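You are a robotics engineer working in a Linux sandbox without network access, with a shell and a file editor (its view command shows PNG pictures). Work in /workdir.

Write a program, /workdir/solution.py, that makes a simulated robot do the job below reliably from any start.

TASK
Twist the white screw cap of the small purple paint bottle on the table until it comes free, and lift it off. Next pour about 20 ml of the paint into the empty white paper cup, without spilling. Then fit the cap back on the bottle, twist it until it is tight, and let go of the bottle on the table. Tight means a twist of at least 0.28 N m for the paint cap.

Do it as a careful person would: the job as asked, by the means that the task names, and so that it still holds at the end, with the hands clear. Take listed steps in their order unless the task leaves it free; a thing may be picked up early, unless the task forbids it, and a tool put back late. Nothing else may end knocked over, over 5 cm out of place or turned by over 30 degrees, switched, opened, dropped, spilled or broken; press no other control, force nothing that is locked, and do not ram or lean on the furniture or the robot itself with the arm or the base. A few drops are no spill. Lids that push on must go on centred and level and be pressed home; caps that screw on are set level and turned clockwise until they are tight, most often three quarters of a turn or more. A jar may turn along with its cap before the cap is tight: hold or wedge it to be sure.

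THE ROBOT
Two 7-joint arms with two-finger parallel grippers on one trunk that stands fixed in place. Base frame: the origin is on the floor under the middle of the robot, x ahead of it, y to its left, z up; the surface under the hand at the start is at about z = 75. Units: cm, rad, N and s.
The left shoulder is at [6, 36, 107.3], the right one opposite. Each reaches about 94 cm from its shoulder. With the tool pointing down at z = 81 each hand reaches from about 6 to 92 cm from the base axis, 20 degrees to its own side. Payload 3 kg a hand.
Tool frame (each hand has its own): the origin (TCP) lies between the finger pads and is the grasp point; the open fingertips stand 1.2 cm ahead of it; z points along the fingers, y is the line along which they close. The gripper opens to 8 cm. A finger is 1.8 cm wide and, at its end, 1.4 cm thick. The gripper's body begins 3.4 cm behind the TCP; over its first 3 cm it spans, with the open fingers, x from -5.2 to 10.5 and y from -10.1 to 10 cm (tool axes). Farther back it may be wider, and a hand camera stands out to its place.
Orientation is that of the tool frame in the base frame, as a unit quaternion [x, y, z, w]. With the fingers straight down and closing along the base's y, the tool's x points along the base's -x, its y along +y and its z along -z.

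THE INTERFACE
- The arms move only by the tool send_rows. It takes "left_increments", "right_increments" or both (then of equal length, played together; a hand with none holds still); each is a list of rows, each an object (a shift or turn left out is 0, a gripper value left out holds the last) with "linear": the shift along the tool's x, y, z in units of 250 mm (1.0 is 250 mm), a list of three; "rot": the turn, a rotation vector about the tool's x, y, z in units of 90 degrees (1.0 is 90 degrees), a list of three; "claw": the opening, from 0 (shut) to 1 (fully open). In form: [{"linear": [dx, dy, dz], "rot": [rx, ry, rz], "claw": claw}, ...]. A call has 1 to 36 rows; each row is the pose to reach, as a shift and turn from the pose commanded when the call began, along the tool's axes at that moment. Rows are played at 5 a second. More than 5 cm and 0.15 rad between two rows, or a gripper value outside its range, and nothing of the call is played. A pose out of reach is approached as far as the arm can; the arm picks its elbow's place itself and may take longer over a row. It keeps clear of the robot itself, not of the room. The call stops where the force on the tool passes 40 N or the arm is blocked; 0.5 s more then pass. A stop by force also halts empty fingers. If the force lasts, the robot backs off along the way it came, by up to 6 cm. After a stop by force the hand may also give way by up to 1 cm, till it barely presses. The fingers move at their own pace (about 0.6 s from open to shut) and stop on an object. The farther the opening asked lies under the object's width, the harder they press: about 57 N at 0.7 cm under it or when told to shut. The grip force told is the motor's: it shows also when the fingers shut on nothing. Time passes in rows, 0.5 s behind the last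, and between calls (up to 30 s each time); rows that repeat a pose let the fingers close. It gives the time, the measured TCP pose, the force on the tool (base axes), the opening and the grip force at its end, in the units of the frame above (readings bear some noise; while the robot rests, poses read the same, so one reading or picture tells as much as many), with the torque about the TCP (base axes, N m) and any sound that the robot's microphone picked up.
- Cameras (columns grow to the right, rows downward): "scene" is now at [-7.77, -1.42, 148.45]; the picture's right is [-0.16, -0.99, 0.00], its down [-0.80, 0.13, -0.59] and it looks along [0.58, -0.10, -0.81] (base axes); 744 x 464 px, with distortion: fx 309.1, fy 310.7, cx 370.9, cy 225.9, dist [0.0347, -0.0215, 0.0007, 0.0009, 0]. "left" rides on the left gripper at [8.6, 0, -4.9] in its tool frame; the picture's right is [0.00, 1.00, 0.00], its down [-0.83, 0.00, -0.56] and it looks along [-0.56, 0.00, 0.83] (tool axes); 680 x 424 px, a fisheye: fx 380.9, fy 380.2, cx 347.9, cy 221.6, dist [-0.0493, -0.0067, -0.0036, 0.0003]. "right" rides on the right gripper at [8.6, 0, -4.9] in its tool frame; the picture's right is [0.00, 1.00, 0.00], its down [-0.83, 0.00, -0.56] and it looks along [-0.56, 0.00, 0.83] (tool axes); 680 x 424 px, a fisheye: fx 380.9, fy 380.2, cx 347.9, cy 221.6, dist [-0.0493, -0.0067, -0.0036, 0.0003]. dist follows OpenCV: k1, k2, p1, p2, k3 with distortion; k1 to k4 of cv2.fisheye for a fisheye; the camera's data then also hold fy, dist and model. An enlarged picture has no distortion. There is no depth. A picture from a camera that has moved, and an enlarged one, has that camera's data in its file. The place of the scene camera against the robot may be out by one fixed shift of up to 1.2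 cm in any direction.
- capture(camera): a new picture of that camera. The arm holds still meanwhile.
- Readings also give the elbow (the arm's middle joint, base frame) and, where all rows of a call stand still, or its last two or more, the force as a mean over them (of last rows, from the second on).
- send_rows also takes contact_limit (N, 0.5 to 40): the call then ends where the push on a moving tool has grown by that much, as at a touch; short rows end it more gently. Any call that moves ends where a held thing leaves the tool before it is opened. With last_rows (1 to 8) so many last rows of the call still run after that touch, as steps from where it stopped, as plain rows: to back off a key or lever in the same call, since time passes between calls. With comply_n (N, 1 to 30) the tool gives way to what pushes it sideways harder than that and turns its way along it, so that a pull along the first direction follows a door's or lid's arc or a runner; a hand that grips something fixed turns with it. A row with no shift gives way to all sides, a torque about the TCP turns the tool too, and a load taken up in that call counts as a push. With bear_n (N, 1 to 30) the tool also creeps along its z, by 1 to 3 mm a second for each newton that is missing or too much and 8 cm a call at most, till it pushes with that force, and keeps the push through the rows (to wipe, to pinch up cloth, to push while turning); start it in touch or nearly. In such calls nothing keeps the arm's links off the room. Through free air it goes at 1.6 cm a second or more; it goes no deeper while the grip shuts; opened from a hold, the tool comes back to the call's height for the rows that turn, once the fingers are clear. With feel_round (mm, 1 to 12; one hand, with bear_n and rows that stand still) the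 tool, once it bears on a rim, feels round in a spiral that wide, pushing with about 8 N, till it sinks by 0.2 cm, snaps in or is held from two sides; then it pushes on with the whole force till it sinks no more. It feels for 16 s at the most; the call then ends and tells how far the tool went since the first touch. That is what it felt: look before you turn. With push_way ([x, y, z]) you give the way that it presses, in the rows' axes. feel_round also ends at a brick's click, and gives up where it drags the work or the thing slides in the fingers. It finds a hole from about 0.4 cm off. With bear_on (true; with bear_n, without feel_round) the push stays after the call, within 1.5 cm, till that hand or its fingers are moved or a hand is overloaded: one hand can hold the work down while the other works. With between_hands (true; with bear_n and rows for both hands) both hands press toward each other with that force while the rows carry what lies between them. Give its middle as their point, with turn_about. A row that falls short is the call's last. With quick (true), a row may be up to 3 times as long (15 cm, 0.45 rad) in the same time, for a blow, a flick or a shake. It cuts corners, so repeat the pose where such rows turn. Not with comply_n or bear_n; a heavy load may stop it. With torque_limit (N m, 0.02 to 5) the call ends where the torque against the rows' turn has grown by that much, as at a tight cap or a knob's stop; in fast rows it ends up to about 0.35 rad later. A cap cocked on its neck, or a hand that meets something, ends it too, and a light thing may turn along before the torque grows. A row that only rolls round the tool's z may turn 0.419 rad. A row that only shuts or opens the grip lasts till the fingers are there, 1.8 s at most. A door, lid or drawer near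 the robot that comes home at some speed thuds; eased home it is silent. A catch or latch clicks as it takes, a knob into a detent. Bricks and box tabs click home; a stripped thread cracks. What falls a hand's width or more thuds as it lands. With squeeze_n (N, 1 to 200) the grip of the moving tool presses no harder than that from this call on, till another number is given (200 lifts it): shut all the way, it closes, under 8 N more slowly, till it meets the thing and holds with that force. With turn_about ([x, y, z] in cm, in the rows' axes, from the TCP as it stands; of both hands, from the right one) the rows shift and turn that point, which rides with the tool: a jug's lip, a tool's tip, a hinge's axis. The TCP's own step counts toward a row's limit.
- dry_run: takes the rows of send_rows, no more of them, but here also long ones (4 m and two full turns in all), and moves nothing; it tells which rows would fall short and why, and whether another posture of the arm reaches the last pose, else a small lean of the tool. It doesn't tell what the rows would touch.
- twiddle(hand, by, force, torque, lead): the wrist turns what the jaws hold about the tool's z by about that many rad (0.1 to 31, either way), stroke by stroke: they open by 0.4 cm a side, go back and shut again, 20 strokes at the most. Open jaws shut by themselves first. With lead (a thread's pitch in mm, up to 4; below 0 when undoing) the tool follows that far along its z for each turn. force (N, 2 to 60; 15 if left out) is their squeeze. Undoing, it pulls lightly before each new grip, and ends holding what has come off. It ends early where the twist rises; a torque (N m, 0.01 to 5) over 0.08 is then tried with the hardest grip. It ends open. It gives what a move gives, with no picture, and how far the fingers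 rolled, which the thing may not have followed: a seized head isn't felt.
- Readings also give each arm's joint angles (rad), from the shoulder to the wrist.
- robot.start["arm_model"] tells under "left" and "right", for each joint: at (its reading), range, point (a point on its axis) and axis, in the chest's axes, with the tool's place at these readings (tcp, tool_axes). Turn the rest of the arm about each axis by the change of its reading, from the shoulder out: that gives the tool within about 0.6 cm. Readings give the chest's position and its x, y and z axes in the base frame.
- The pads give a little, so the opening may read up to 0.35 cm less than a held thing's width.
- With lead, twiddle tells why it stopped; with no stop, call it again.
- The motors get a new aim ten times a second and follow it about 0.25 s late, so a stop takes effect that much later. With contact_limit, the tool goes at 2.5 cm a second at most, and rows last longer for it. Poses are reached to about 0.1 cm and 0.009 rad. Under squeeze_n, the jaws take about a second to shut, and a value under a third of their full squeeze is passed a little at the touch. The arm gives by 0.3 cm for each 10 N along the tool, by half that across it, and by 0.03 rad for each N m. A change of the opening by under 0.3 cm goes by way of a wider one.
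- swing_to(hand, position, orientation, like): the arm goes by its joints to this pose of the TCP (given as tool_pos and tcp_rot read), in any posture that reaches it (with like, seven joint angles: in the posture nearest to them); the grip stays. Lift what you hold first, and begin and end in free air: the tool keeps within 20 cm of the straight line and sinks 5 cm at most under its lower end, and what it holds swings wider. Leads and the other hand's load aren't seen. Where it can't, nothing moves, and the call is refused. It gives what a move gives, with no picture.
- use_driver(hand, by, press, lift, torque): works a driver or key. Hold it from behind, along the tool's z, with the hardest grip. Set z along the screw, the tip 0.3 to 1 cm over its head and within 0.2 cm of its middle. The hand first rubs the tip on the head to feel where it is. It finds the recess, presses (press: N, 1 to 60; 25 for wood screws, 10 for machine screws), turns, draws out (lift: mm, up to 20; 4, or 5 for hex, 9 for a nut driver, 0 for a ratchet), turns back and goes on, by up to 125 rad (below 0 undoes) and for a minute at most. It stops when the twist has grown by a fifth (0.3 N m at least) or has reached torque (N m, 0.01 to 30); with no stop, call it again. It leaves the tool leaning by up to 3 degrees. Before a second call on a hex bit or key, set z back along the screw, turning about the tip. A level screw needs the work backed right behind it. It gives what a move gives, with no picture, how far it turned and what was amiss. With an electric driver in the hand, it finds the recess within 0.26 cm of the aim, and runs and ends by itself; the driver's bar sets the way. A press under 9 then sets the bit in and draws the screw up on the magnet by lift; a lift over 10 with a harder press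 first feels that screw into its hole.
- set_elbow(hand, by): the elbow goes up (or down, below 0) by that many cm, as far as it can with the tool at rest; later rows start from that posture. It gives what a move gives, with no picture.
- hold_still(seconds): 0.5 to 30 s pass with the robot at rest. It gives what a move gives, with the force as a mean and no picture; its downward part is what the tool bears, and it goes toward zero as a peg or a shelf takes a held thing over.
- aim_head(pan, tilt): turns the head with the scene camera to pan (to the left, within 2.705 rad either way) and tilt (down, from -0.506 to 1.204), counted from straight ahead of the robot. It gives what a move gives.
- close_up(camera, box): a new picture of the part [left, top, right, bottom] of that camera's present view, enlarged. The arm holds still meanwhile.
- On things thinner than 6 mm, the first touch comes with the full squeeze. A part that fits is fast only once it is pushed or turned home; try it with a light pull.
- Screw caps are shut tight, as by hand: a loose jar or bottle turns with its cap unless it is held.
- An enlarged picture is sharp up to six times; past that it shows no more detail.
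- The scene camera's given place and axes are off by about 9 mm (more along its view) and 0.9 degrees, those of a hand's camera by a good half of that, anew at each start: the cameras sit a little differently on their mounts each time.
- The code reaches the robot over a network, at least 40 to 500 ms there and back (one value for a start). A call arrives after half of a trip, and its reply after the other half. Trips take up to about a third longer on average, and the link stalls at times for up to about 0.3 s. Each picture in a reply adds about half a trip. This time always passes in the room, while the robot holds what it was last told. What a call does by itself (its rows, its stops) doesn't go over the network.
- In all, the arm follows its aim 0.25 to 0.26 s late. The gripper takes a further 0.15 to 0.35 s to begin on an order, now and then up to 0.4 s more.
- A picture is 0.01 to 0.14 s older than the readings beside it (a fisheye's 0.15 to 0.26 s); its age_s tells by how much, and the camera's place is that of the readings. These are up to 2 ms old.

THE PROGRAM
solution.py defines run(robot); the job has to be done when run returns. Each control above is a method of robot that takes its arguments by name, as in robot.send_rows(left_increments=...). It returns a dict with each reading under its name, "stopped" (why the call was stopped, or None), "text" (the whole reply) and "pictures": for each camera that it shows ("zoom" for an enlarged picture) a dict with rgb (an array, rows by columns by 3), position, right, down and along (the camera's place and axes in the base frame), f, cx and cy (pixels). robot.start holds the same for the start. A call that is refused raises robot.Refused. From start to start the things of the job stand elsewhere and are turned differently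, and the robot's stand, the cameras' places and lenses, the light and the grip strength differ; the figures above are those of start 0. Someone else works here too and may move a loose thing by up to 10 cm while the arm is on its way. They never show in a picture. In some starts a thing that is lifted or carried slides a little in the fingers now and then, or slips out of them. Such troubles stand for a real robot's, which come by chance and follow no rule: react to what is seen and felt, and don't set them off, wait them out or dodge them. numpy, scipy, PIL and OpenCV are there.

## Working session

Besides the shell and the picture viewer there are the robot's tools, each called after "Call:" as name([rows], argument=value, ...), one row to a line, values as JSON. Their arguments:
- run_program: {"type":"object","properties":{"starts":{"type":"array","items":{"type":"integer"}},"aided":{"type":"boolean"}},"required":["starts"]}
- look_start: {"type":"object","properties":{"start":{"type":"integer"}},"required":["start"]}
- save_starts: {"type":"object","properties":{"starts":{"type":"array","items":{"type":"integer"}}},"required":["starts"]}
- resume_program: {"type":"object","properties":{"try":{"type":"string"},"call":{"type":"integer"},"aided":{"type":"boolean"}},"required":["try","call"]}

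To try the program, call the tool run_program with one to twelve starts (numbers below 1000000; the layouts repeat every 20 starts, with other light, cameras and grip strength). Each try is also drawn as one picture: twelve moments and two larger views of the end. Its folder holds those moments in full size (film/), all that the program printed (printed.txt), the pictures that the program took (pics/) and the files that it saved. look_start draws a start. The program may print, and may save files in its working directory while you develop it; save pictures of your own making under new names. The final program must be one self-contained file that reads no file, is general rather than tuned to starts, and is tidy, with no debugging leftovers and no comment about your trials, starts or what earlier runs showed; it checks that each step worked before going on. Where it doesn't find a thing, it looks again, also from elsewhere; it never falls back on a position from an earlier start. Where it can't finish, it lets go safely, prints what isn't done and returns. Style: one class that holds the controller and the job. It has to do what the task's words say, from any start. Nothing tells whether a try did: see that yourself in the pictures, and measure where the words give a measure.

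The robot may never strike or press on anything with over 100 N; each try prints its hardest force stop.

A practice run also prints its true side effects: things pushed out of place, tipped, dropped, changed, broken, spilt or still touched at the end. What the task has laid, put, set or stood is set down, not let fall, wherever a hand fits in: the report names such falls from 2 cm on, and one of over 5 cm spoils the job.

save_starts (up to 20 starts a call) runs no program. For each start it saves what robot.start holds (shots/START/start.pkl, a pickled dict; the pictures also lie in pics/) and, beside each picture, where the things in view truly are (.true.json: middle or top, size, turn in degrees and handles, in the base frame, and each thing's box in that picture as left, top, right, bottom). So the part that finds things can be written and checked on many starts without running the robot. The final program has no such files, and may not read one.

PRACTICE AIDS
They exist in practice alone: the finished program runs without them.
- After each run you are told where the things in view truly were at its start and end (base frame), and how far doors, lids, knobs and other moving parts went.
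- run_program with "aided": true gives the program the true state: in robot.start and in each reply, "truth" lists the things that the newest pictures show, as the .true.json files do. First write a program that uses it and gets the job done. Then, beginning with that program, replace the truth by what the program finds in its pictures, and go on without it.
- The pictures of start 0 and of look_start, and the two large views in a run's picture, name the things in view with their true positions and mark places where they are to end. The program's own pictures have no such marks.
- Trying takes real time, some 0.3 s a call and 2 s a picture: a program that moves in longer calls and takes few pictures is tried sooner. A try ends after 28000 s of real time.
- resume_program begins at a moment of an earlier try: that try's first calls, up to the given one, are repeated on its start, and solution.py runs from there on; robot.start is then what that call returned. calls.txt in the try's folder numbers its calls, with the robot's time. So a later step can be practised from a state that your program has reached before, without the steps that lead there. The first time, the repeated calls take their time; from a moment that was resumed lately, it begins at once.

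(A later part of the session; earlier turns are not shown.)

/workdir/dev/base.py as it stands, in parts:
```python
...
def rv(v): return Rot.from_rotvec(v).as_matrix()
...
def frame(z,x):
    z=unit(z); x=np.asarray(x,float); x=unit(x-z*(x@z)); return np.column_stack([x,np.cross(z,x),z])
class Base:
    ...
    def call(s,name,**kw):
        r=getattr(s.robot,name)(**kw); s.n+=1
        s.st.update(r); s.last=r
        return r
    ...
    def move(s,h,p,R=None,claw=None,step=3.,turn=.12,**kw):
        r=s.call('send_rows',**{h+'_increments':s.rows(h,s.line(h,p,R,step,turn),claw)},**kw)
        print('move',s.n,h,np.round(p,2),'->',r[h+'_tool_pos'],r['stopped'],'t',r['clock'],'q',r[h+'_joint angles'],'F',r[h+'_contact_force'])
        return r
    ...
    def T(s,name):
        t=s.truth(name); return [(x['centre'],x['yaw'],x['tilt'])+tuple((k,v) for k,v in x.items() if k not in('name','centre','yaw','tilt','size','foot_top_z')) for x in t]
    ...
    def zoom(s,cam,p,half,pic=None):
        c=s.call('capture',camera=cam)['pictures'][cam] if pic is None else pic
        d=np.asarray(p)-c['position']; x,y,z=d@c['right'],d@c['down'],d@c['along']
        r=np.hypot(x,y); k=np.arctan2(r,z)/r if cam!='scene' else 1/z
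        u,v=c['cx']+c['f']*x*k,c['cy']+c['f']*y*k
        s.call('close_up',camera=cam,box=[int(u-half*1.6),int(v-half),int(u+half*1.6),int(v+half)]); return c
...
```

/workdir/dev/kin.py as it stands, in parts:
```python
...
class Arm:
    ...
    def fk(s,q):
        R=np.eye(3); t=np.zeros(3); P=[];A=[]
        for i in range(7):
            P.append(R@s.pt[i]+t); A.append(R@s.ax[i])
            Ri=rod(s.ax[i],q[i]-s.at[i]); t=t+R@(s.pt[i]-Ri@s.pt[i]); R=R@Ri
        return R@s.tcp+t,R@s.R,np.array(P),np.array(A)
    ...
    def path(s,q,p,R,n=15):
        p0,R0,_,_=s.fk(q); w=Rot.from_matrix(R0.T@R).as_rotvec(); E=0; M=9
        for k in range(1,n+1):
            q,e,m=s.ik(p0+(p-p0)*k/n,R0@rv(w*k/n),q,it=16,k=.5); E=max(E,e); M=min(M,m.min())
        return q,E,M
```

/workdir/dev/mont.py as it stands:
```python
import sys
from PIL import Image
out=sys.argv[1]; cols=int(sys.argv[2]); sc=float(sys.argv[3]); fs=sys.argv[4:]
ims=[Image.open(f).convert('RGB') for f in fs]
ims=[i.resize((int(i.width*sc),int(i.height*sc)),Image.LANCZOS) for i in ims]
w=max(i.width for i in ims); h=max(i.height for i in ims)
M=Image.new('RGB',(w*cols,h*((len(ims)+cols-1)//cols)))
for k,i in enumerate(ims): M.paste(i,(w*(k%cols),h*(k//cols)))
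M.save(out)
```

View /workdir/dev/v.png

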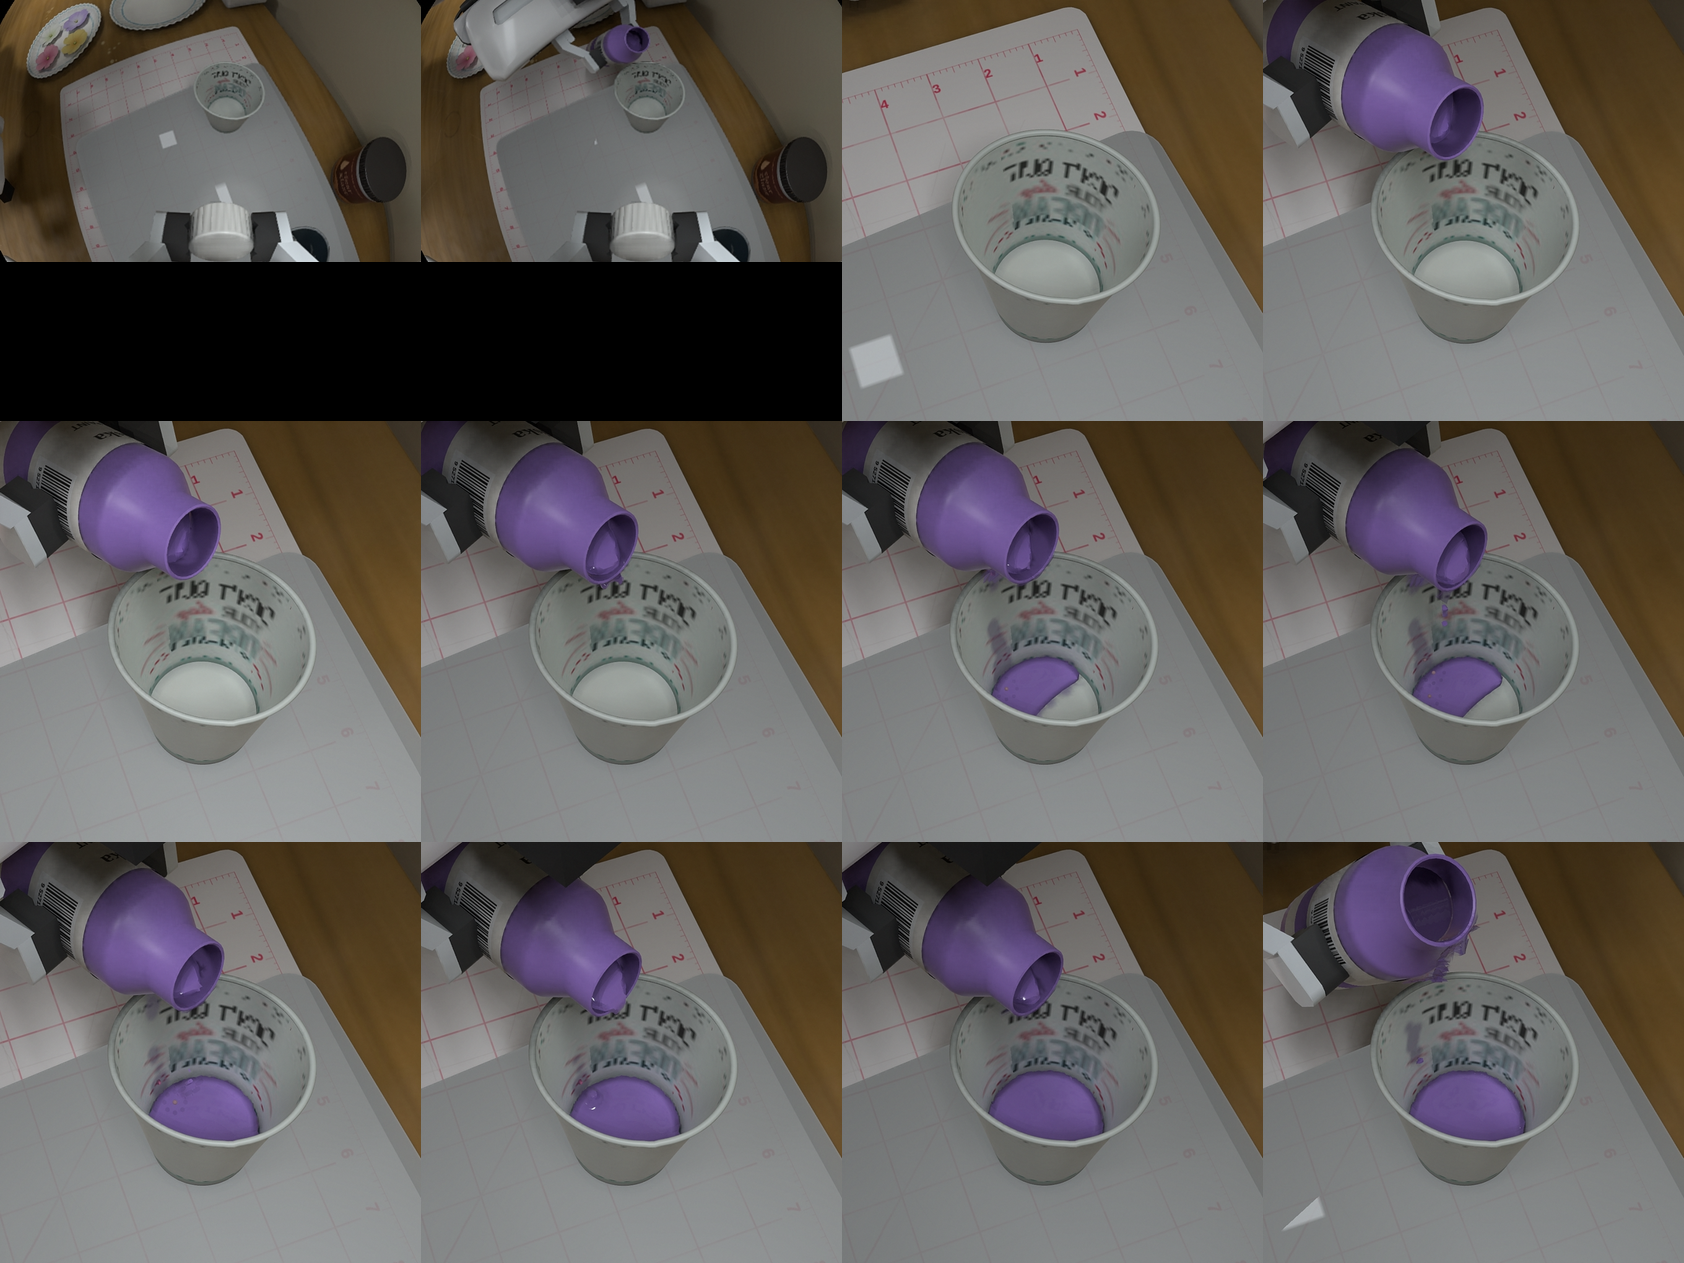

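```bash
cd /workdir && cat > dev/cam.py <<'E'
import numpy as np, json, cv2
from PIL import Image
def load(f):
    c=json.load(open(f.replace('.png','.json')))
    c={k:(np.array(v) if isinstance(v,list) else v) for k,v in c.items()}
    c['rgb']=np.array(Image.open(f).convert('RGB')); return c
def proj(c,P):
    d=np.asarray(P,float)-c['position']; x,y,z=d@c['right'],d@c['down'],d@c['along']
    m=c.get('model')
    if m=='fisheye':
        r=np.hypot(x,y)+1e-9; t=np.arctan2(r,z); k=c['dist']; t=t*(1+k[0]*t**2+k[1]*t**4+k[2]*t**6+k[3]*t**8); a,b=x*t/r,y*t/r
    else:
        a,b=x/z,y/z
        if m=='radial':
            k1,k2,p1,p2,k3=c['dist']; r2=a*a+b*b; g=1+k1*r2+k2*r2**2+k3*r2**3
            a,b=a*g+2*p1*a*b+p2*(r2+2*a*a),b*g+p1*(r2+2*b*b)+2*p2*a*b
    return np.stack([c['cx']+c['f']*a,c['cy']+c.get('fy',c['f'])*b],-1)
def circ(c,r,n=72):
    t=np.linspace(0,2*np.pi,n,endpoint=False); return np.asarray(c)+r*np.stack([np.cos(t),np.sin(t),0*t],1)
def dots(im,uv,col,sc=1):
    for u,v in uv: cv2.circle(im,(int(round((u+.5)*sc-.5)),int(round((v+.5)*sc-.5))),1,col,-1)
E
cat runs/004_start0/pics/053_zoom.json; python3 - <<'E'
from PIL import Image
M=Image.new('RGB',(1600,800))
for k,n in enumerate(('053','112')):
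    M.paste(Image.open(f'/workdir/runs/004_start0/pics/{n}_zoom.png').crop((150,180,550,580)).resize((800,800),Image.BICUBIC),(800*k,0))
M.save('/workdir/dev/v.png')
E
```

```text
{"position": [77.81, -2.55, 101.72], "right": [0.9394, -0.3427, 0.0069], "down": [-0.3274, -0.9031, -0.2779], "along": [0.1015, 0.2587, -0.9606], "f": 1081.0, "cx": 279.5, "cy": 571.2, "age_s": 0.214}
```

View /workdir/dev/v.png

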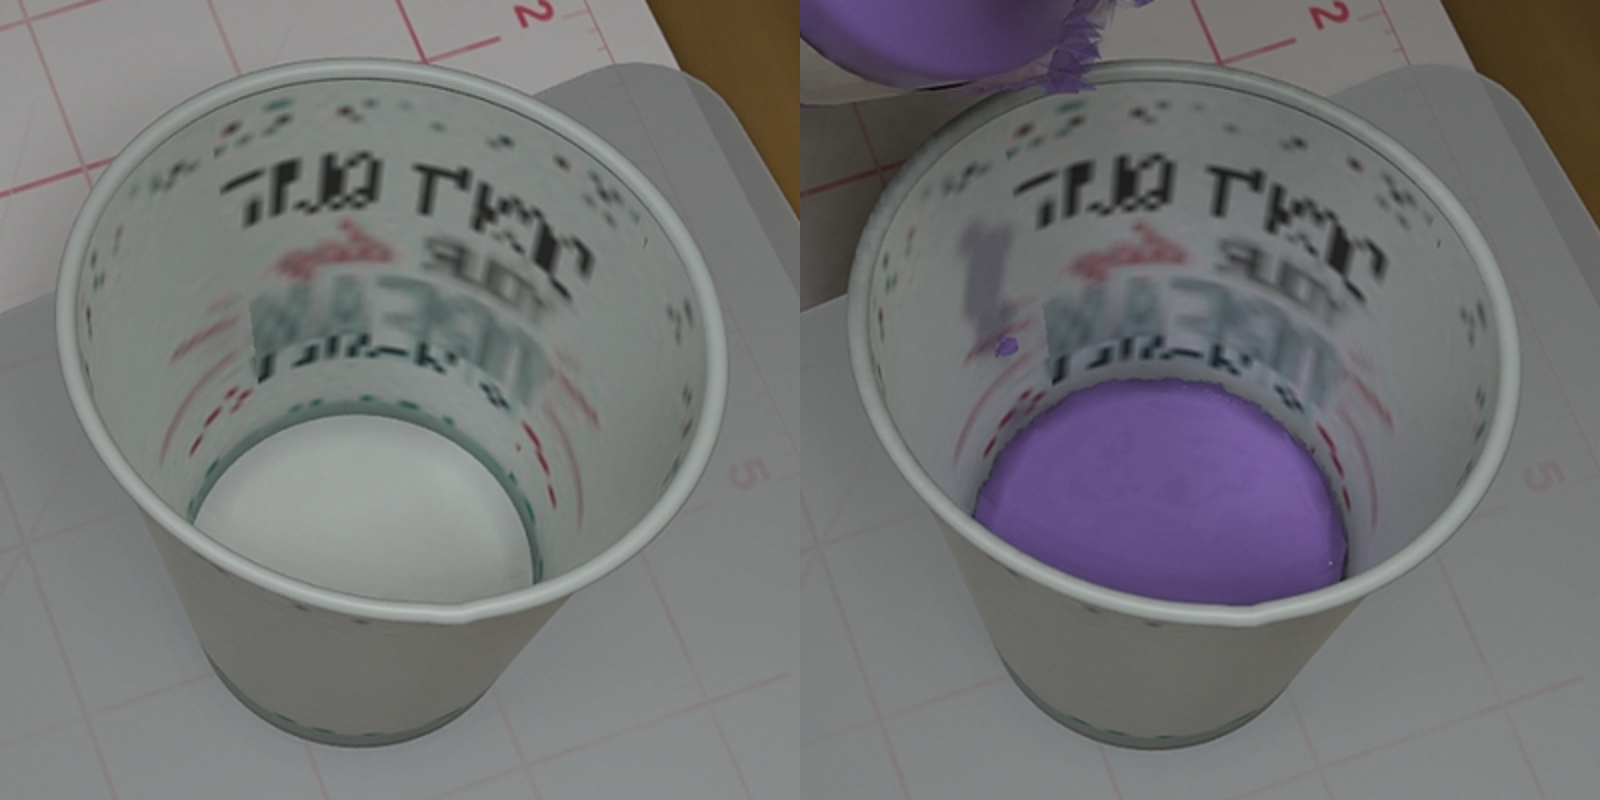

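```bash
cd /workdir/dev && cat > f1.py <<'E'
from cam import *
from scipy.optimize import least_squares
from scipy.spatial import cKDTree
c=load('../runs/004_start0/pics/053_zoom.png'); c2=load('../runs/004_start0/pics/112_zoom.png')
print(c2['position'],c2['along'])
def px(p,off=0): p=np.array(p,float); return np.c_[(p[:,0]-off)/2+150,p[:,1]/2+180]-.25
def d(c,cen,r,p): return cKDTree(proj(c,circ(cen,r,6000))).query(p)[0]
rim=px([(55,322),(365,58),(728,365),(430,622),(145,505),(572,592),(540,98),(100,170)])
f=least_squares(lambda x:d(c,[x[0],x[1],82.3],x[2],rim),[82.5,6.8,3.05]); print(f.x,f.fun.round(1)); X=f.x
base=px([(348,746),(205,657),(490,683),(270,726),(430,729)])
f=least_squares(lambda x:d(c,[X[0],X[1],x[0]],x[1],base),[75.3,2.1]); print('base',f.x,f.fun.round(1))
fl=px([(350,415),(195,525),(532,580),(250,448),(450,443),(510,505)])
f=least_squares(lambda x:d(c,[X[0],X[1],x[0]],x[1],fl),[75.8,2.1]); print('floor',f.x,f.fun.round(1))
rim=px([(848,322),(1160,60),(1520,365),(1220,625),(937,507),(1365,594),(1335,100)],800)
f=least_squares(lambda x:d(c2,[x[0],x[1],82.3],x[2],rim),[82.5,6.8,3.05]); print(f.x,f.fun.round(1)); X=f.x
pt=px([(1140,379),(975,520),(1345,555),(1030,420),(1260,418),(1320,485),(990,470)],800)
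f=least_squares(lambda x:d(c2,[X[0],X[1],x[0]],x[1],pt),[76.8,2.1]); print('paint',f.x,f.fun.round(1))
E
python3 f1.py
```

```text
[ 77.91  -2.54 101.69] [ 0.1007  0.2592 -0.9606]
[82.69878088  6.68090391  3.23384719] [4.9 5.7 7.3 4.5 7.7 2.9 7.  8.3]
base [75.16852748  2.17893668] [0.2 0.  0.1 0.9 0.7]
floor [75.68499214  2.23163006] [0.3 1.5 1.4 0.  0.2 0. ]
[82.72687813  6.63693822  3.19665796] [8.8 2.8 5.9 4.7 5.3 1.8 4.9]
paint [76.56579195  2.33576494] [1.8 0.2 0.1 2.9 2.7 3.4 1.8]
```

```bash
cd /workdir/dev && cat >> f1.py <<'E'
rim=px([(55,322),(365,58),(728,365),(430,622),(145,505),(572,592),(540,98),(100,170)])
f=least_squares(lambda x:d(c,[x[0],x[1],x[3]],x[2],rim),[82.5,6.8,3.05,82.3]); print(f.x,f.fun.round(1))
im=cv2.resize(c['rgb'],None,fx=1.5,fy=1.5); 
dots(im,proj(c,circ([82.7,6.68,82.3],3.2)),(255,0,0),1.5); dots(im,proj(c,circ([82.5,6.8,82.3],3.05)),(0,255,0),1.5); dots(im,rim,(0,0,255),1.5)
dots(im,proj(c,circ([82.5,6.8,75.3],2.1)),(0,255,0),1.5)
Image.fromarray(im[250:900,200:850]).save('v.png')
E
python3 f1.py | tail -1
```

```text
[79.24485216  0.15926099  0.9491308  96.02024823] [4.9 5.7 7.3 4.5 7.7 2.9 7.  8.3]
```

View /workdir/dev/v.png

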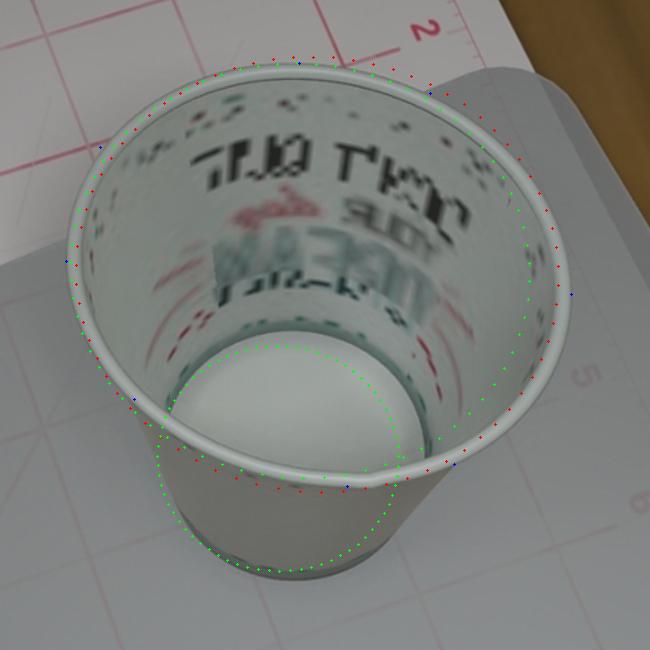

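```bash
cd /workdir && cat > dev/e4.py <<'E'
def run(robot):
    s=Base(robot)
    C=np.array([82.5,6.8,82.4])
    c=s.call('capture',camera='right')['pictures']['right']
    a=np.radians(-65); hd=np.array([np.cos(a),np.sin(a),0]); R0=frame(hd,[0,0,-1]); ax=np.cross([0,0,1],hd)
    lip=np.array([-4.8,0,1.6])
    def pp(deg):
        t=np.radians(deg); R=rv(ax*t)@R0; t=min(t,np.pi/2)
        return C+hd*.4+[0,0,1.0+3.4/np.tan(t)+.6/np.sin(t)]-R@lip,R
    def weigh(n):
        w=[s.call('hold_still',seconds=30)['left_mean force'][2] for k in range(n)]
        print('W',np.mean(w).round(4),(np.std(w)/n**.5).round(4),w)
    weigh(16)
    for d,t in ((78,20),(83,15),(87,15),(92,15),(115,30)):
        s.move('left',*pp(65),step=1,turn=.06)
        s.move('left',*pp(d),step=1,turn=.06)
        s.zoom('right',C-[0,0,1],68,c)
        s.call('hold_still',seconds=3)
        s.zoom('right',C-[0,0,1],68,c)
        s.call('hold_still',seconds=t)
        s.move('left',*pp(65),step=1,turn=.1)
        weigh(16)
        s.zoom('right',C-[0,0,1],68,c); print(d,s.n,s.T('paper cup'),s.T('paint bottle'))
E
cat dev/base.py dev/e4.py > solution.py; sed -n 38,50p runs/004_start0/calls.txt
```

```text
38 72.3 s capture
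39 72.5 s close_up
40 74.1 s send_rows
41 76.9 s send_rows
42 76.9 s capture
43 77.1 s close_up
44 78.3 s send_rows
45 82.5 s send_rows
46 84.5 s send_rows
47 84.5 s capture
48 115.2 s hold_still
49 117.3 s send_rows
50 117.6 s close_up
```

Call:
resume_program(try="004_start0", call=90, aided=true)

```text
start 0: the program ran to its end; ended at 3417 s after 137 calls; force stops 0; side effects: paint purple tipped; paint purple is still touched; paint purple/cap is still touched; picture: runs/005_start0/film.png
truly, at the start (base frame, cm): paint bottle middle [57.4, 15.2, 79.4], turned 109.0 degrees; paper cup middle [82.5, 6.8, 78.8], turned 58.0 degrees; lamp head middle [81.0, -7.5, 120.6], turned to 0.0 degrees (shut -40.0, open 40.0); paint cap middle [57.4, 15.2, 83.4], turned 109.0 degrees; fabric blossom middle [56.8, 28.8, 75.6], turned -65.0 degrees; fabric blossom middle [56.9, 35.4, 75.6], turned -90.0 degrees; paper plate middle [60.0, 32.2, 75.8], turned -90.0 degrees; sifting flap middle [67.3, -30.0, 84.7], turned to -0.0 degrees (shut 0.0, open 100.0); fabric blossom middle [63.3, 28.9, 75.6], turned -15.0 degrees; fabric blossom middle [63.2, 35.3, 75.6], turned -40.0 degrees; pouring flap middle [67.7, -32.5, 84.7], turned to -0.0 degrees (shut 0.0, open 100.0); craft mat middle [75.1, -2.4, 75.1], turned -90.0 degrees; paper cup middle [82.6, -10.2, 78.8], turned -90.0 degrees; frosted plastic sheet middle [77.5, -5.7, 75.2], turned -85.0 degrees; glitter shaker middle [67.5, -31.2, 79.7], turned -82.0 degrees; sifting flap middle [72.7, -38.3, 84.7], turned to -0.0 degrees (shut 0.0, open 100.0)
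truly, at the end (base frame, cm): paint bottle middle [80.7, 10.7, 84.6], turned 172.0 degrees; paper cup middle [82.5, 6.8, 78.8], turned 58.0 degrees; paint cap middle [77.5, -3.9, 91.7], turned 168.0 degrees; paper cup middle [82.6, -10.2, 78.8], turned -90.0 degrees; frosted plastic sheet middle [77.5, -5.7, 75.2], turned -85.0 degrees; craft mat middle [75.1, -2.4, 75.1], turned -90.0 degrees; jar lid middle [95.1, -6.5, 82.5], turned -93.0 degrees; glaze jar middle [95.1, -6.5, 78.9], turned -93.0 degrees; paper plate middle [79.5, 32.2, 75.8], turned -90.0 degrees; fabric blossom middle [63.3, 28.9, 75.6], turned -15.0 degrees; sifting flap middle [67.3, -30.0, 84.7], turned to -0.0 degrees (shut 0.0, open 100.0); lamp head middle [81.0, -7.5, 120.6], turned to 0.0 degrees (shut -40.0, open 40.0); pouring flap middle [67.7, -32.5, 84.7], turned to -0.0 degrees (shut 0.0, open 100.0); paper plate middle [60.0, 32.2, 75.8], turned -90.0 degrees; glitter shaker middle [67.5, -31.2, 79.7], turned -82.0 degrees; fabric blossom middle [56.8, 28.8, 75.6], turned -65.0 degrees
truly, parts that move: lamp head turns from -40 (shut) to 40 (open) degrees: 0 at the start, 0 to 0 on the way, 0 at the end; sifting flap turns from 0 (shut) to 100 (open) degrees: -0 at the start, -0 to -0 on the way, -0 at the end; pouring flap turns from 0 (shut) to 100 (open) degrees: -0 at the start, -0 to -0 on the way, -0 at the end; sifting flap turns from 0 (shut) to 100 (open) degrees: -0 at the start, -0 to -0 on the way, -0 at the end; sifting flap turns from 0 (shut) to 100 (open) degrees: -0 at the start, -0 to -0 on the way, -0 at the end; lamp button slides from 0 (shut) to 3 (open) mm: -0 at the start, -0 to -0 on the way, -0 at the end
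2, 10.88, 85.46] None t 1351.8 q [2.854, -1.393, -1.916, 1.058, -1.189, 1.25, -0.435] F [-0.2, -0.3, 0.1]
move 48 left [80.54 10.99 85.07] -> [80.52, 11.06, 85.08] None t 1372.5 q [2.642, -1.471, -1.847, 1.302, -1.211, 0.932, -0.45] F [-0.4, 0.3, -0.2]
W -0.4588 0.0059 [-0.45, -0.46, -0.47, -0.46, -0.43, -0.4, -0.46, -0.47, -0.47, -0.5, -0.5, -0.44, -0.45, -0.46, -0.47, -0.45]
83 65 [([82.5, 6.8, 78.8], 58.0, 0), ([82.6, -10.2, 78.8], -90.0, 0)] [([80.6, 10.8, 84.6], 172.0, 62)]
move 66 left [80.54 10.99 85.07] -> [80.52, 10.98, 85.05] None t 1862.7 q [2.642, -1.475, -1.845, 1.3, -1.208, 0.932, -0.454] F [0.6, 0.1, 0.4]
move 67 left [80.61 10.86 85.53] -> [80.66, 10.92, 85.43] None t 1864.7 q [2.857, -1.569, -1.628, 0.991, -1.496, 1.44, -0.429] F [-0.5, -0.5, -0.5]
move 72 left [80.54 10.99 85.07] -> [80.5, 11.0, 85.09] None t 1885.5 q [2.63, -1.517, -1.794, 1.304, -1.281, 0.963, -0.429] F [0.0, -0.3, -0.4]
W -0.4744 0.0068 [-0.48, -0.44, -0.43, -0.46, -0.5, -0.45, -0.44, -0.45, -0.5, -0.46, -0.5, -0.47, -0.48, -0.52, -0.51, -0.5]
87 89 [([82.5, 6.8, 78.8], 58.0, 0), ([82.6, -10.2, 78.8], -90.0, 0)] [([80.6, 10.8, 84.7], 172.0, 61)]
move 90 left [80.54 10.99 85.07] -> [80.49, 10.9, 85.03] None t 2375.6 q [2.637, -1.518, -1.792, 1.293, -1.274, 0.972, -0.433] F [0.1, -0.1, -1.8]
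move 91 left [80.67 10.73 85.77] -> [80.63, 10.88, 85.54] None t 2377.6 q [2.855, -1.616, -1.548, 0.997, -1.588, 1.482, -0.428] F [0.3, -0.6, -1.1]
move 96 left [80.54 10.99 85.07] -> [80.63, 11.0, 85.05] None t 2398.4 q [2.627, -1.59, -1.71, 1.283, -1.367, 1.03, -0.428] F [0.2, 0.6, -1.0]
W -0.4494 0.0058 [-0.47, -0.44, -0.48, -0.45, -0.43, -0.43, -0.48, -0.42, -0.42, -0.48, -0.48, -0.43, -0.45, -0.47, -0.44, -0.42]
92 113 [([82.5, 6.8, 78.8], 58.0, 0), ([82.6, -10.2, 78.8], -90.0, 0)] [([80.7, 10.8, 84.6], 172.0, 62)]
move 114 left [80.54 10.99 85.07] -> [80.57, 11.02, 85.03] None t 2888.6 q [2.623, -1.566, -1.74, 1.297, -1.346, 1.002, -0.426] F [-0.5, -0.2, -1.1]
move 115 left [81.12  9.77 87.48] -> [80.64, 10.52, 85.99] None t 2890.7 q [2.855, -1.564, -1.625, 1.0, -1.492, 1.433, -0.429] F [-0.4, -0.1, -0.8]
move 120 left [80.54 10.99 85.07] -> [80.6, 10.86, 85.08] None t 2927.2 q [2.635, -1.532, -1.777, 1.292, -1.3, 0.983, -0.428] F [0.3, 0.1, -1.3]
W -0.455 0.0048 [-0.46, -0.5, -0.46, -0.43, -0.44, -0.45, -0.44, -0.44, -0.44, -0.49, -0.44, -0.44, -0.45, -0.47, -0.47, -0.46]
115 137 [([82.5, 6.8, 78.8], 58.0, 0), ([82.6, -10.2, 78.8], -90.0, 0)] [([80.7, 10.7, 84.6], 172.0, 62)]
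```

```bash
cd /workdir && ls -la --time-style=full-iso runs/*/printed.txt runs/*/solution.py; grep -E '^W' runs/005_start0/printed.txt;  python3 dev/mont.py dev/v.png 5 0.5  $(ls runs/005_start0/pics/*zoom.png | tail -15)
```

```text
-rw-r--r-- 1 agent agent 8428 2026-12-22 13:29:55.138534710 +0000 runs/002_start0/printed.txt
-rw-r--r-- 1 agent agent 3240 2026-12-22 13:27:52.453492382 +0000 runs/002_start0/solution.py
-rw-r--r-- 1 agent agent 4246 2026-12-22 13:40:20.346557561 +0000 runs/003_start0/printed.txt
-rw-r--r-- 1 agent agent 4661 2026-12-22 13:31:34.670093367 +0000 runs/003_start0/solution.py
-rw-r--r-- 1 agent agent 3825 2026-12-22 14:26:39.588567638 +0000 runs/004_start0/printed.txt
-rw-r--r-- 1 agent agent 4679 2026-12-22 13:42:36.281632942 +0000 runs/004_start0/solution.py
-rw-r--r-- 1 agent agent 3491 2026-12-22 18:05:16.223138542 +0000 runs/005_start0/printed.txt
-rw-r--r-- 1 agent agent 4326 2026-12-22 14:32:27.628100663 +0000 runs/005_start0/solution.py
W -0.4638 0.0062 [-0.48, -0.44, -0.48, -0.43, -0.41, -0.49, -0.47, -0.49, -0.46, -0.47, -0.47, -0.46, -0.44, -0.49, -0.44, -0.5]
W -0.4569 0.0064 [-0.44, -0.46, -0.49, -0.48, -0.45, -0.45, -0.48, -0.45, -0.43, -0.47, -0.4, -0.46, -0.45, -0.43, -0.46, -0.51]
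W -0.4588 0.0059 [-0.45, -0.46, -0.47, -0.46, -0.43, -0.4, -0.46, -0.47, -0.47, -0.5, -0.5, -0.44, -0.45, -0.46, -0.47, -0.45]
W -0.4744 0.0068 [-0.48, -0.44, -0.43, -0.46, -0.5, -0.45, -0.44, -0.45, -0.5, -0.46, -0.5, -0.47, -0.48, -0.52, -0.51, -0.5]
W -0.4494 0.0058 [-0.47, -0.44, -0.48, -0.45, -0.43, -0.43, -0.48, -0.42, -0.42, -0.48, -0.48, -0.43, -0.45, -0.47, -0.44, -0.42]
W -0.455 0.0048 [-0.46, -0.5, -0.46, -0.43, -0.44, -0.45, -0.44, -0.44, -0.44, -0.49, -0.44, -0.44, -0.45, -0.47, -0.47, -0.46]
```

View /workdir/dev/v.png

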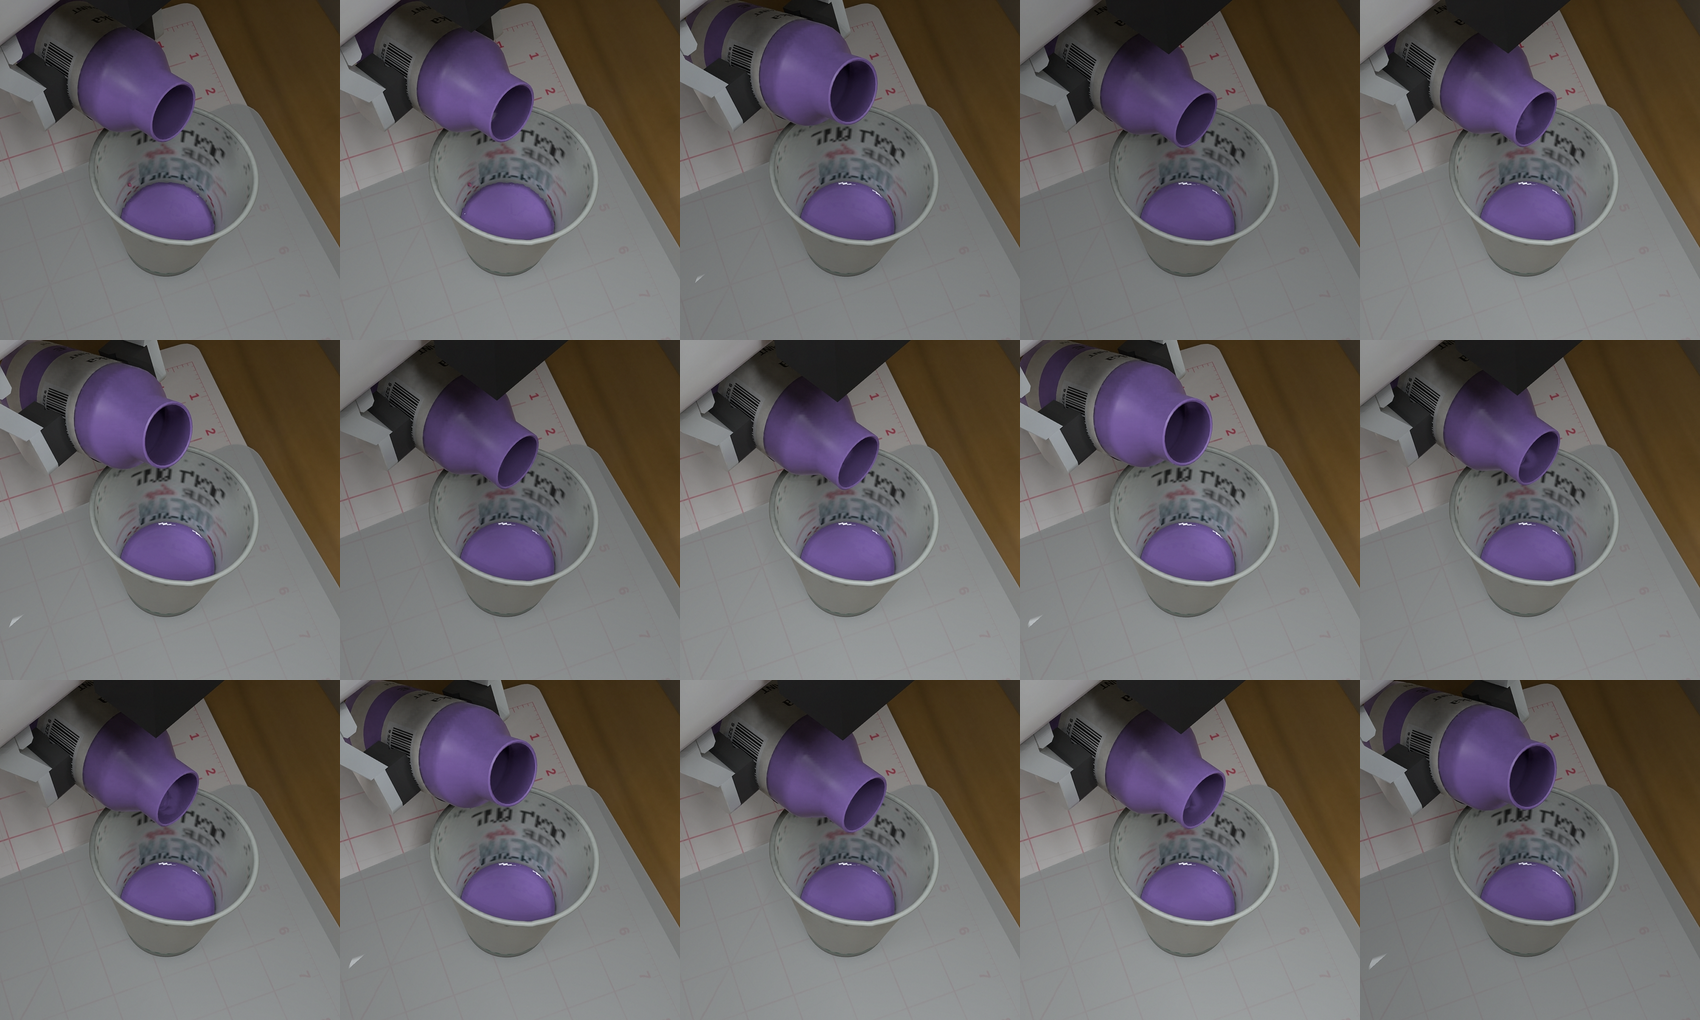

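```bash
cd /workdir/dev && cat > k2.py <<'E'
from kin import *
L=Arm('left')
q0,_,_=L.path(L.at,np.array([52,0,92.]),frame([0,-1,0],[0,0,-1]))
def pp(C,psi,phi,deg):
    a=np.radians(psi); hd=np.array([np.cos(a),np.sin(a),0]); t=np.radians(deg)
    R=rv(np.cross([0,0,1],hd)*t)@frame(hd,[0,0,-1])@rv([np.radians(phi),0,0])
    return C+hd*.4+[0,0,3.]-(R@[-4.8,0,0])+[0,0,1.1],R
for C in ([88.2,10.5],[83.6,-8.2],[73,-18.6],[67,-2],[90,-10]):
    C=np.r_[C,82.4]; print(C)
    for psi,phi in ((-30,0),(-60,-30),(-80,-30),(-90,-35),(-90,-45),(-105,-35)):
        q=q0; out=''
        for d in (55,95):
            p,R=pp(C,psi,phi,d); q,e,m=L.path(q,p,R,n=8); P=L.fk(q)[2]
            out+=' | %s e%.3f m%.2f'%(q.round(1),e,m)
        print('  ',psi,phi,out,'z',R[:,2].round(2),P[3].round(0))
E
python3 k2.py
```

```text
[88.2 10.5 82.4]
   -30 0  | [ 0.6  1.1 -0.4  1.3  1.1  0.4 -1. ] e0.000 m0.68 | [ 0.3  1.2 -0.1  0.7  0.1  1.3 -0.3] e0.091 m0.49 z [-0.08  0.04 -1.  ] [ 37.  26. 111.]
   -60 -30  | [ 0.6  1.1 -0.4  1.2  1.3  0.1 -1.5] e0.000 m0.60 | [ 0.7  1.2 -0.6  1.1  0.1  0.8 -0.7] e0.000 m0.57 z [ 0.4   0.32 -0.86] [ 33.  20. 114.]
   -80 -30  | [ 0.4  1.1 -0.2  1.2  1.3  0.3 -2. ] e0.000 m0.64 | [ 0.7  1.1 -0.6  1.1  0.3  0.6 -1.2] e0.000 m0.59 z [ 0.48  0.16 -0.86] [ 34.  20. 115.]
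   -90 -35  | [ 0.4  1.1 -0.2  1.1  1.4  0.4 -2.2] e0.000 m0.62 | [ 0.7  1.1 -0.6  1.2  0.5  0.4 -1.5] e0.000 m0.59 z [ 0.57  0.07 -0.82] [ 33.  20. 114.]
   -90 -45  | [ 0.4  1.1 -0.2  1.1  1.8  0.2 -2.5] e0.000 m0.60 | [ 0.8  1.2 -0.7  1.3  0.8  0.2 -1.6] e0.000 m0.52 z [ 0.71  0.06 -0.7 ] [ 32.  17. 113.]
   -105 -35  | [ 0.3  1.2 -0.2  1.   1.3  0.7 -2.3] e0.000 m0.56 | [ 0.5  1.1 -0.4  1.2  0.5  0.4 -1.9] e0.000 m0.58 z [ 0.57 -0.08 -0.82] [ 35.  23. 115.]
[83.6 -8.2 82.4]
   -30 0  | [ 0.9  1.2 -0.5  1.1  0.9  0.4 -0.5] e0.000 m0.53 | [ 0.5  1.2 -0.   0.6  0.   1.4 -0. ] e0.188 m0.43 z [-0.08  0.04 -1.  ] [ 34.  20. 111.]
   -60 -30  | [ 1.   1.3 -0.7  1.1  0.9  0.2 -0.8] e0.000 m0.41 | [ 0.7  1.4 -0.5  0.5 -0.1  1.1 -0.4] e0.062 m0.35 z [ 0.4   0.32 -0.86] [ 33.  17. 107.]
   -80 -30  | [ 0.7  1.2 -0.3  1.   1.1  0.2 -1.5] e0.000 m0.50 | [ 0.7  1.3 -0.4  0.7 -0.   0.9 -0.8] e0.000 m0.43 z [ 0.48  0.16 -0.86] [ 33.  17. 109.]
   -90 -35  | [ 0.7  1.2 -0.3  1.   1.2  0.2 -1.8] e0.000 m0.49 | [ 0.8  1.2 -0.5  0.9  0.1  0.6 -1. ] e0.000 m0.49 z [ 0.57  0.07 -0.82] [ 32.  16. 111.]
   -90 -45  | [ 0.7  1.3 -0.3  0.9  1.5  0.1 -2. ] e0.000 m0.42 | [ 0.9  1.3 -0.7  1.1  0.1  0.4 -0.9] e0.000 m0.43 z [ 0.71  0.06 -0.7 ] [ 30.  14. 111.]
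   -105 -35  | [ 0.6  1.3 -0.2  0.9  1.2  0.5 -2. ] e0.000 m0.46 | [ 0.7  1.2 -0.4  0.9  0.2  0.5 -1.4] e0.000 m0.47 z [ 0.57 -0.08 -0.82] [ 33.  17. 111.]
[ 73.  -18.6  82.4]
   -30 0  | [ 1.2  1.1 -0.6  1.3  0.9  0.3 -0.3] e0.000 m0.58 | [ 0.7  1.2 -0.1  0.6  0.1  1.4  0.1] e0.107 m0.44 z [-0.08  0.04 -1.  ] [ 31.  15. 110.]
   -60 -30  | [ 1.3  1.3 -0.8  1.3  0.9  0.2 -0.5] e0.000 m0.43 | [ 0.9  1.3 -0.4  0.6 -0.1  1.2 -0.2] e0.000 m0.40 z [ 0.4   0.32 -0.86] [ 29.  12. 108.]
   -80 -30  | [ 1.   1.1 -0.4  1.2  1.2  0.1 -1.4] e0.000 m0.58 | [ 1.   1.2 -0.6  1.   0.1  0.8 -0.6] e0.000 m0.56 z [ 0.48  0.16 -0.86] [ 26.  11. 113.]
   -90 -35  | [ 0.9  1.1 -0.3  1.2  1.4  0.1 -1.8] e0.000 m0.59 | [ 1.1  1.2 -0.7  1.2  0.2  0.6 -0.8] e0.000 m0.56 z [ 0.57  0.07 -0.82] [ 24.  10. 114.]
   -90 -45  | [ 1.   1.3 -0.4  1.   1.7 -0.  -2. ] e0.000 m0.45 | [ 1.2  1.2 -0.8  1.3  0.1  0.4 -0.7] e0.000 m0.46 z [ 0.71  0.06 -0.7 ] [ 22.   8. 113.]
   -105 -35  | [ 0.8  1.1 -0.1  1.1  1.4  0.3 -2.1] e0.000 m0.62 | [ 1.1  1.2 -0.6  1.2  0.4  0.4 -1.2] e0.000 m0.58 z [ 0.57 -0.08 -0.82] [ 25.  10. 114.]
[67.  -2.  82.4]
   -30 0  | [ 0.9  0.7 -0.2  1.8  1.5  0.  -1.2] e0.000 m0.57 | [ 1.1  0.8 -0.7  1.6  0.5  1.  -0.3] e0.000 m0.72 z [-0.08  0.04 -1.  ] [ 23.  14. 125.]
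   -60 -30  | [ 1.4  1.  -0.8  1.8  2.1  0.1 -1.8] e0.000 m0.38 | [ 1.5  1.  -1.   1.8  0.4  0.6 -0.6] e0.000 m0.64 z [ 0.4   0.32 -0.86] [ 16.   8. 122.]
   -80 -30  | [ 1.2  0.8 -0.6  1.8  2.2  0.3 -2.5] e0.000 m0.62 | [ 1.5  1.  -1.   1.9  0.7  0.4 -1.1] e0.000 m0.73 z [ 0.48  0.16 -0.86] [ 16.   8. 121.]
   -90 -35  | [ 1.2  0.8 -0.6  1.8  2.3  0.4 -2.7] e0.000 m0.59 | [ 1.5  1.  -0.9  1.9  0.9  0.3 -1.5] e0.000 m0.70 z [ 0.57  0.07 -0.82] [ 16.   8. 120.]
   -90 -45  | [ 1.5  1.1 -1.   1.8  2.6  0.5 -2.6] e0.000 m0.26 | [ 1.5  1.1 -0.9  1.9  1.2  0.1 -1.7] e0.000 m0.36 z [ 0.71  0.06 -0.7 ] [ 14.   6. 118.]
   -105 -35  | [ 0.8  0.7 -0.3  1.8  2.   0.5 -2.8] e0.000 m0.83 | [ 1.3  0.9 -0.7  1.9  1.1  0.2 -2. ] e0.000 m0.72 z [ 0.57 -0.08 -0.82] [ 19.  10. 123.]
[ 90.  -10.   82.4]
   -30 0  | [ 0.6  1.4 -0.2  0.5  0.3  0.6 -0.1] e0.086 m0.29 | [ 0.5  1.3 -0.   0.6  0.   1.3 -0. ] e0.383 m0.33 z [-0.08  0.04 -1.  ] [ 35.  20. 109.]
   -60 -30  | [ 0.7  1.5 -0.5  0.6  0.4  0.4 -0.3] e0.079 m0.21 | [ 0.7  1.4 -0.4  0.4 -0.   1.2 -0.4] e0.260 m0.16 z [ 0.4   0.32 -0.86] [ 34.  19. 104.]
   -80 -30  | [ 0.5  1.6 -0.3  0.3  0.5  0.5 -1. ] e0.136 m0.12 | [ 0.7  1.3 -0.4  0.7 -0.   0.8 -0.8] e0.194 m0.25 z [ 0.48  0.16 -0.86] [ 33.  18. 109.]
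   -90 -35  | [ 0.5  1.7 -0.1  0.2  0.4  0.5 -1.1] e0.128 m0.06 | [ 0.6  1.5 -0.3  0.4 -0.1  0.8 -0.9] e0.163 m0.17 z [ 0.57  0.07 -0.82] [ 34.  21. 102.]
   -90 -45  | [ 0.5  1.7 -0.1  0.2  0.3  0.3 -0.9] e0.130 m0.03 | [ 0.7  1.4 -0.5  0.6 -0.1  0.6 -0.8] e0.113 m0.19 z [ 0.71  0.06 -0.7 ] [ 34.  19. 105.]
   -105 -35  | [ 0.5  1.5  0.1  0.5  0.7  0.5 -1.7] e0.185 m0.27 | [ 0.5  1.5 -0.2  0.4 -0.   0.7 -1.3] e0.165 m0.18 z [ 0.57 -0.08 -0.82] [ 35.  21. 102.]
```

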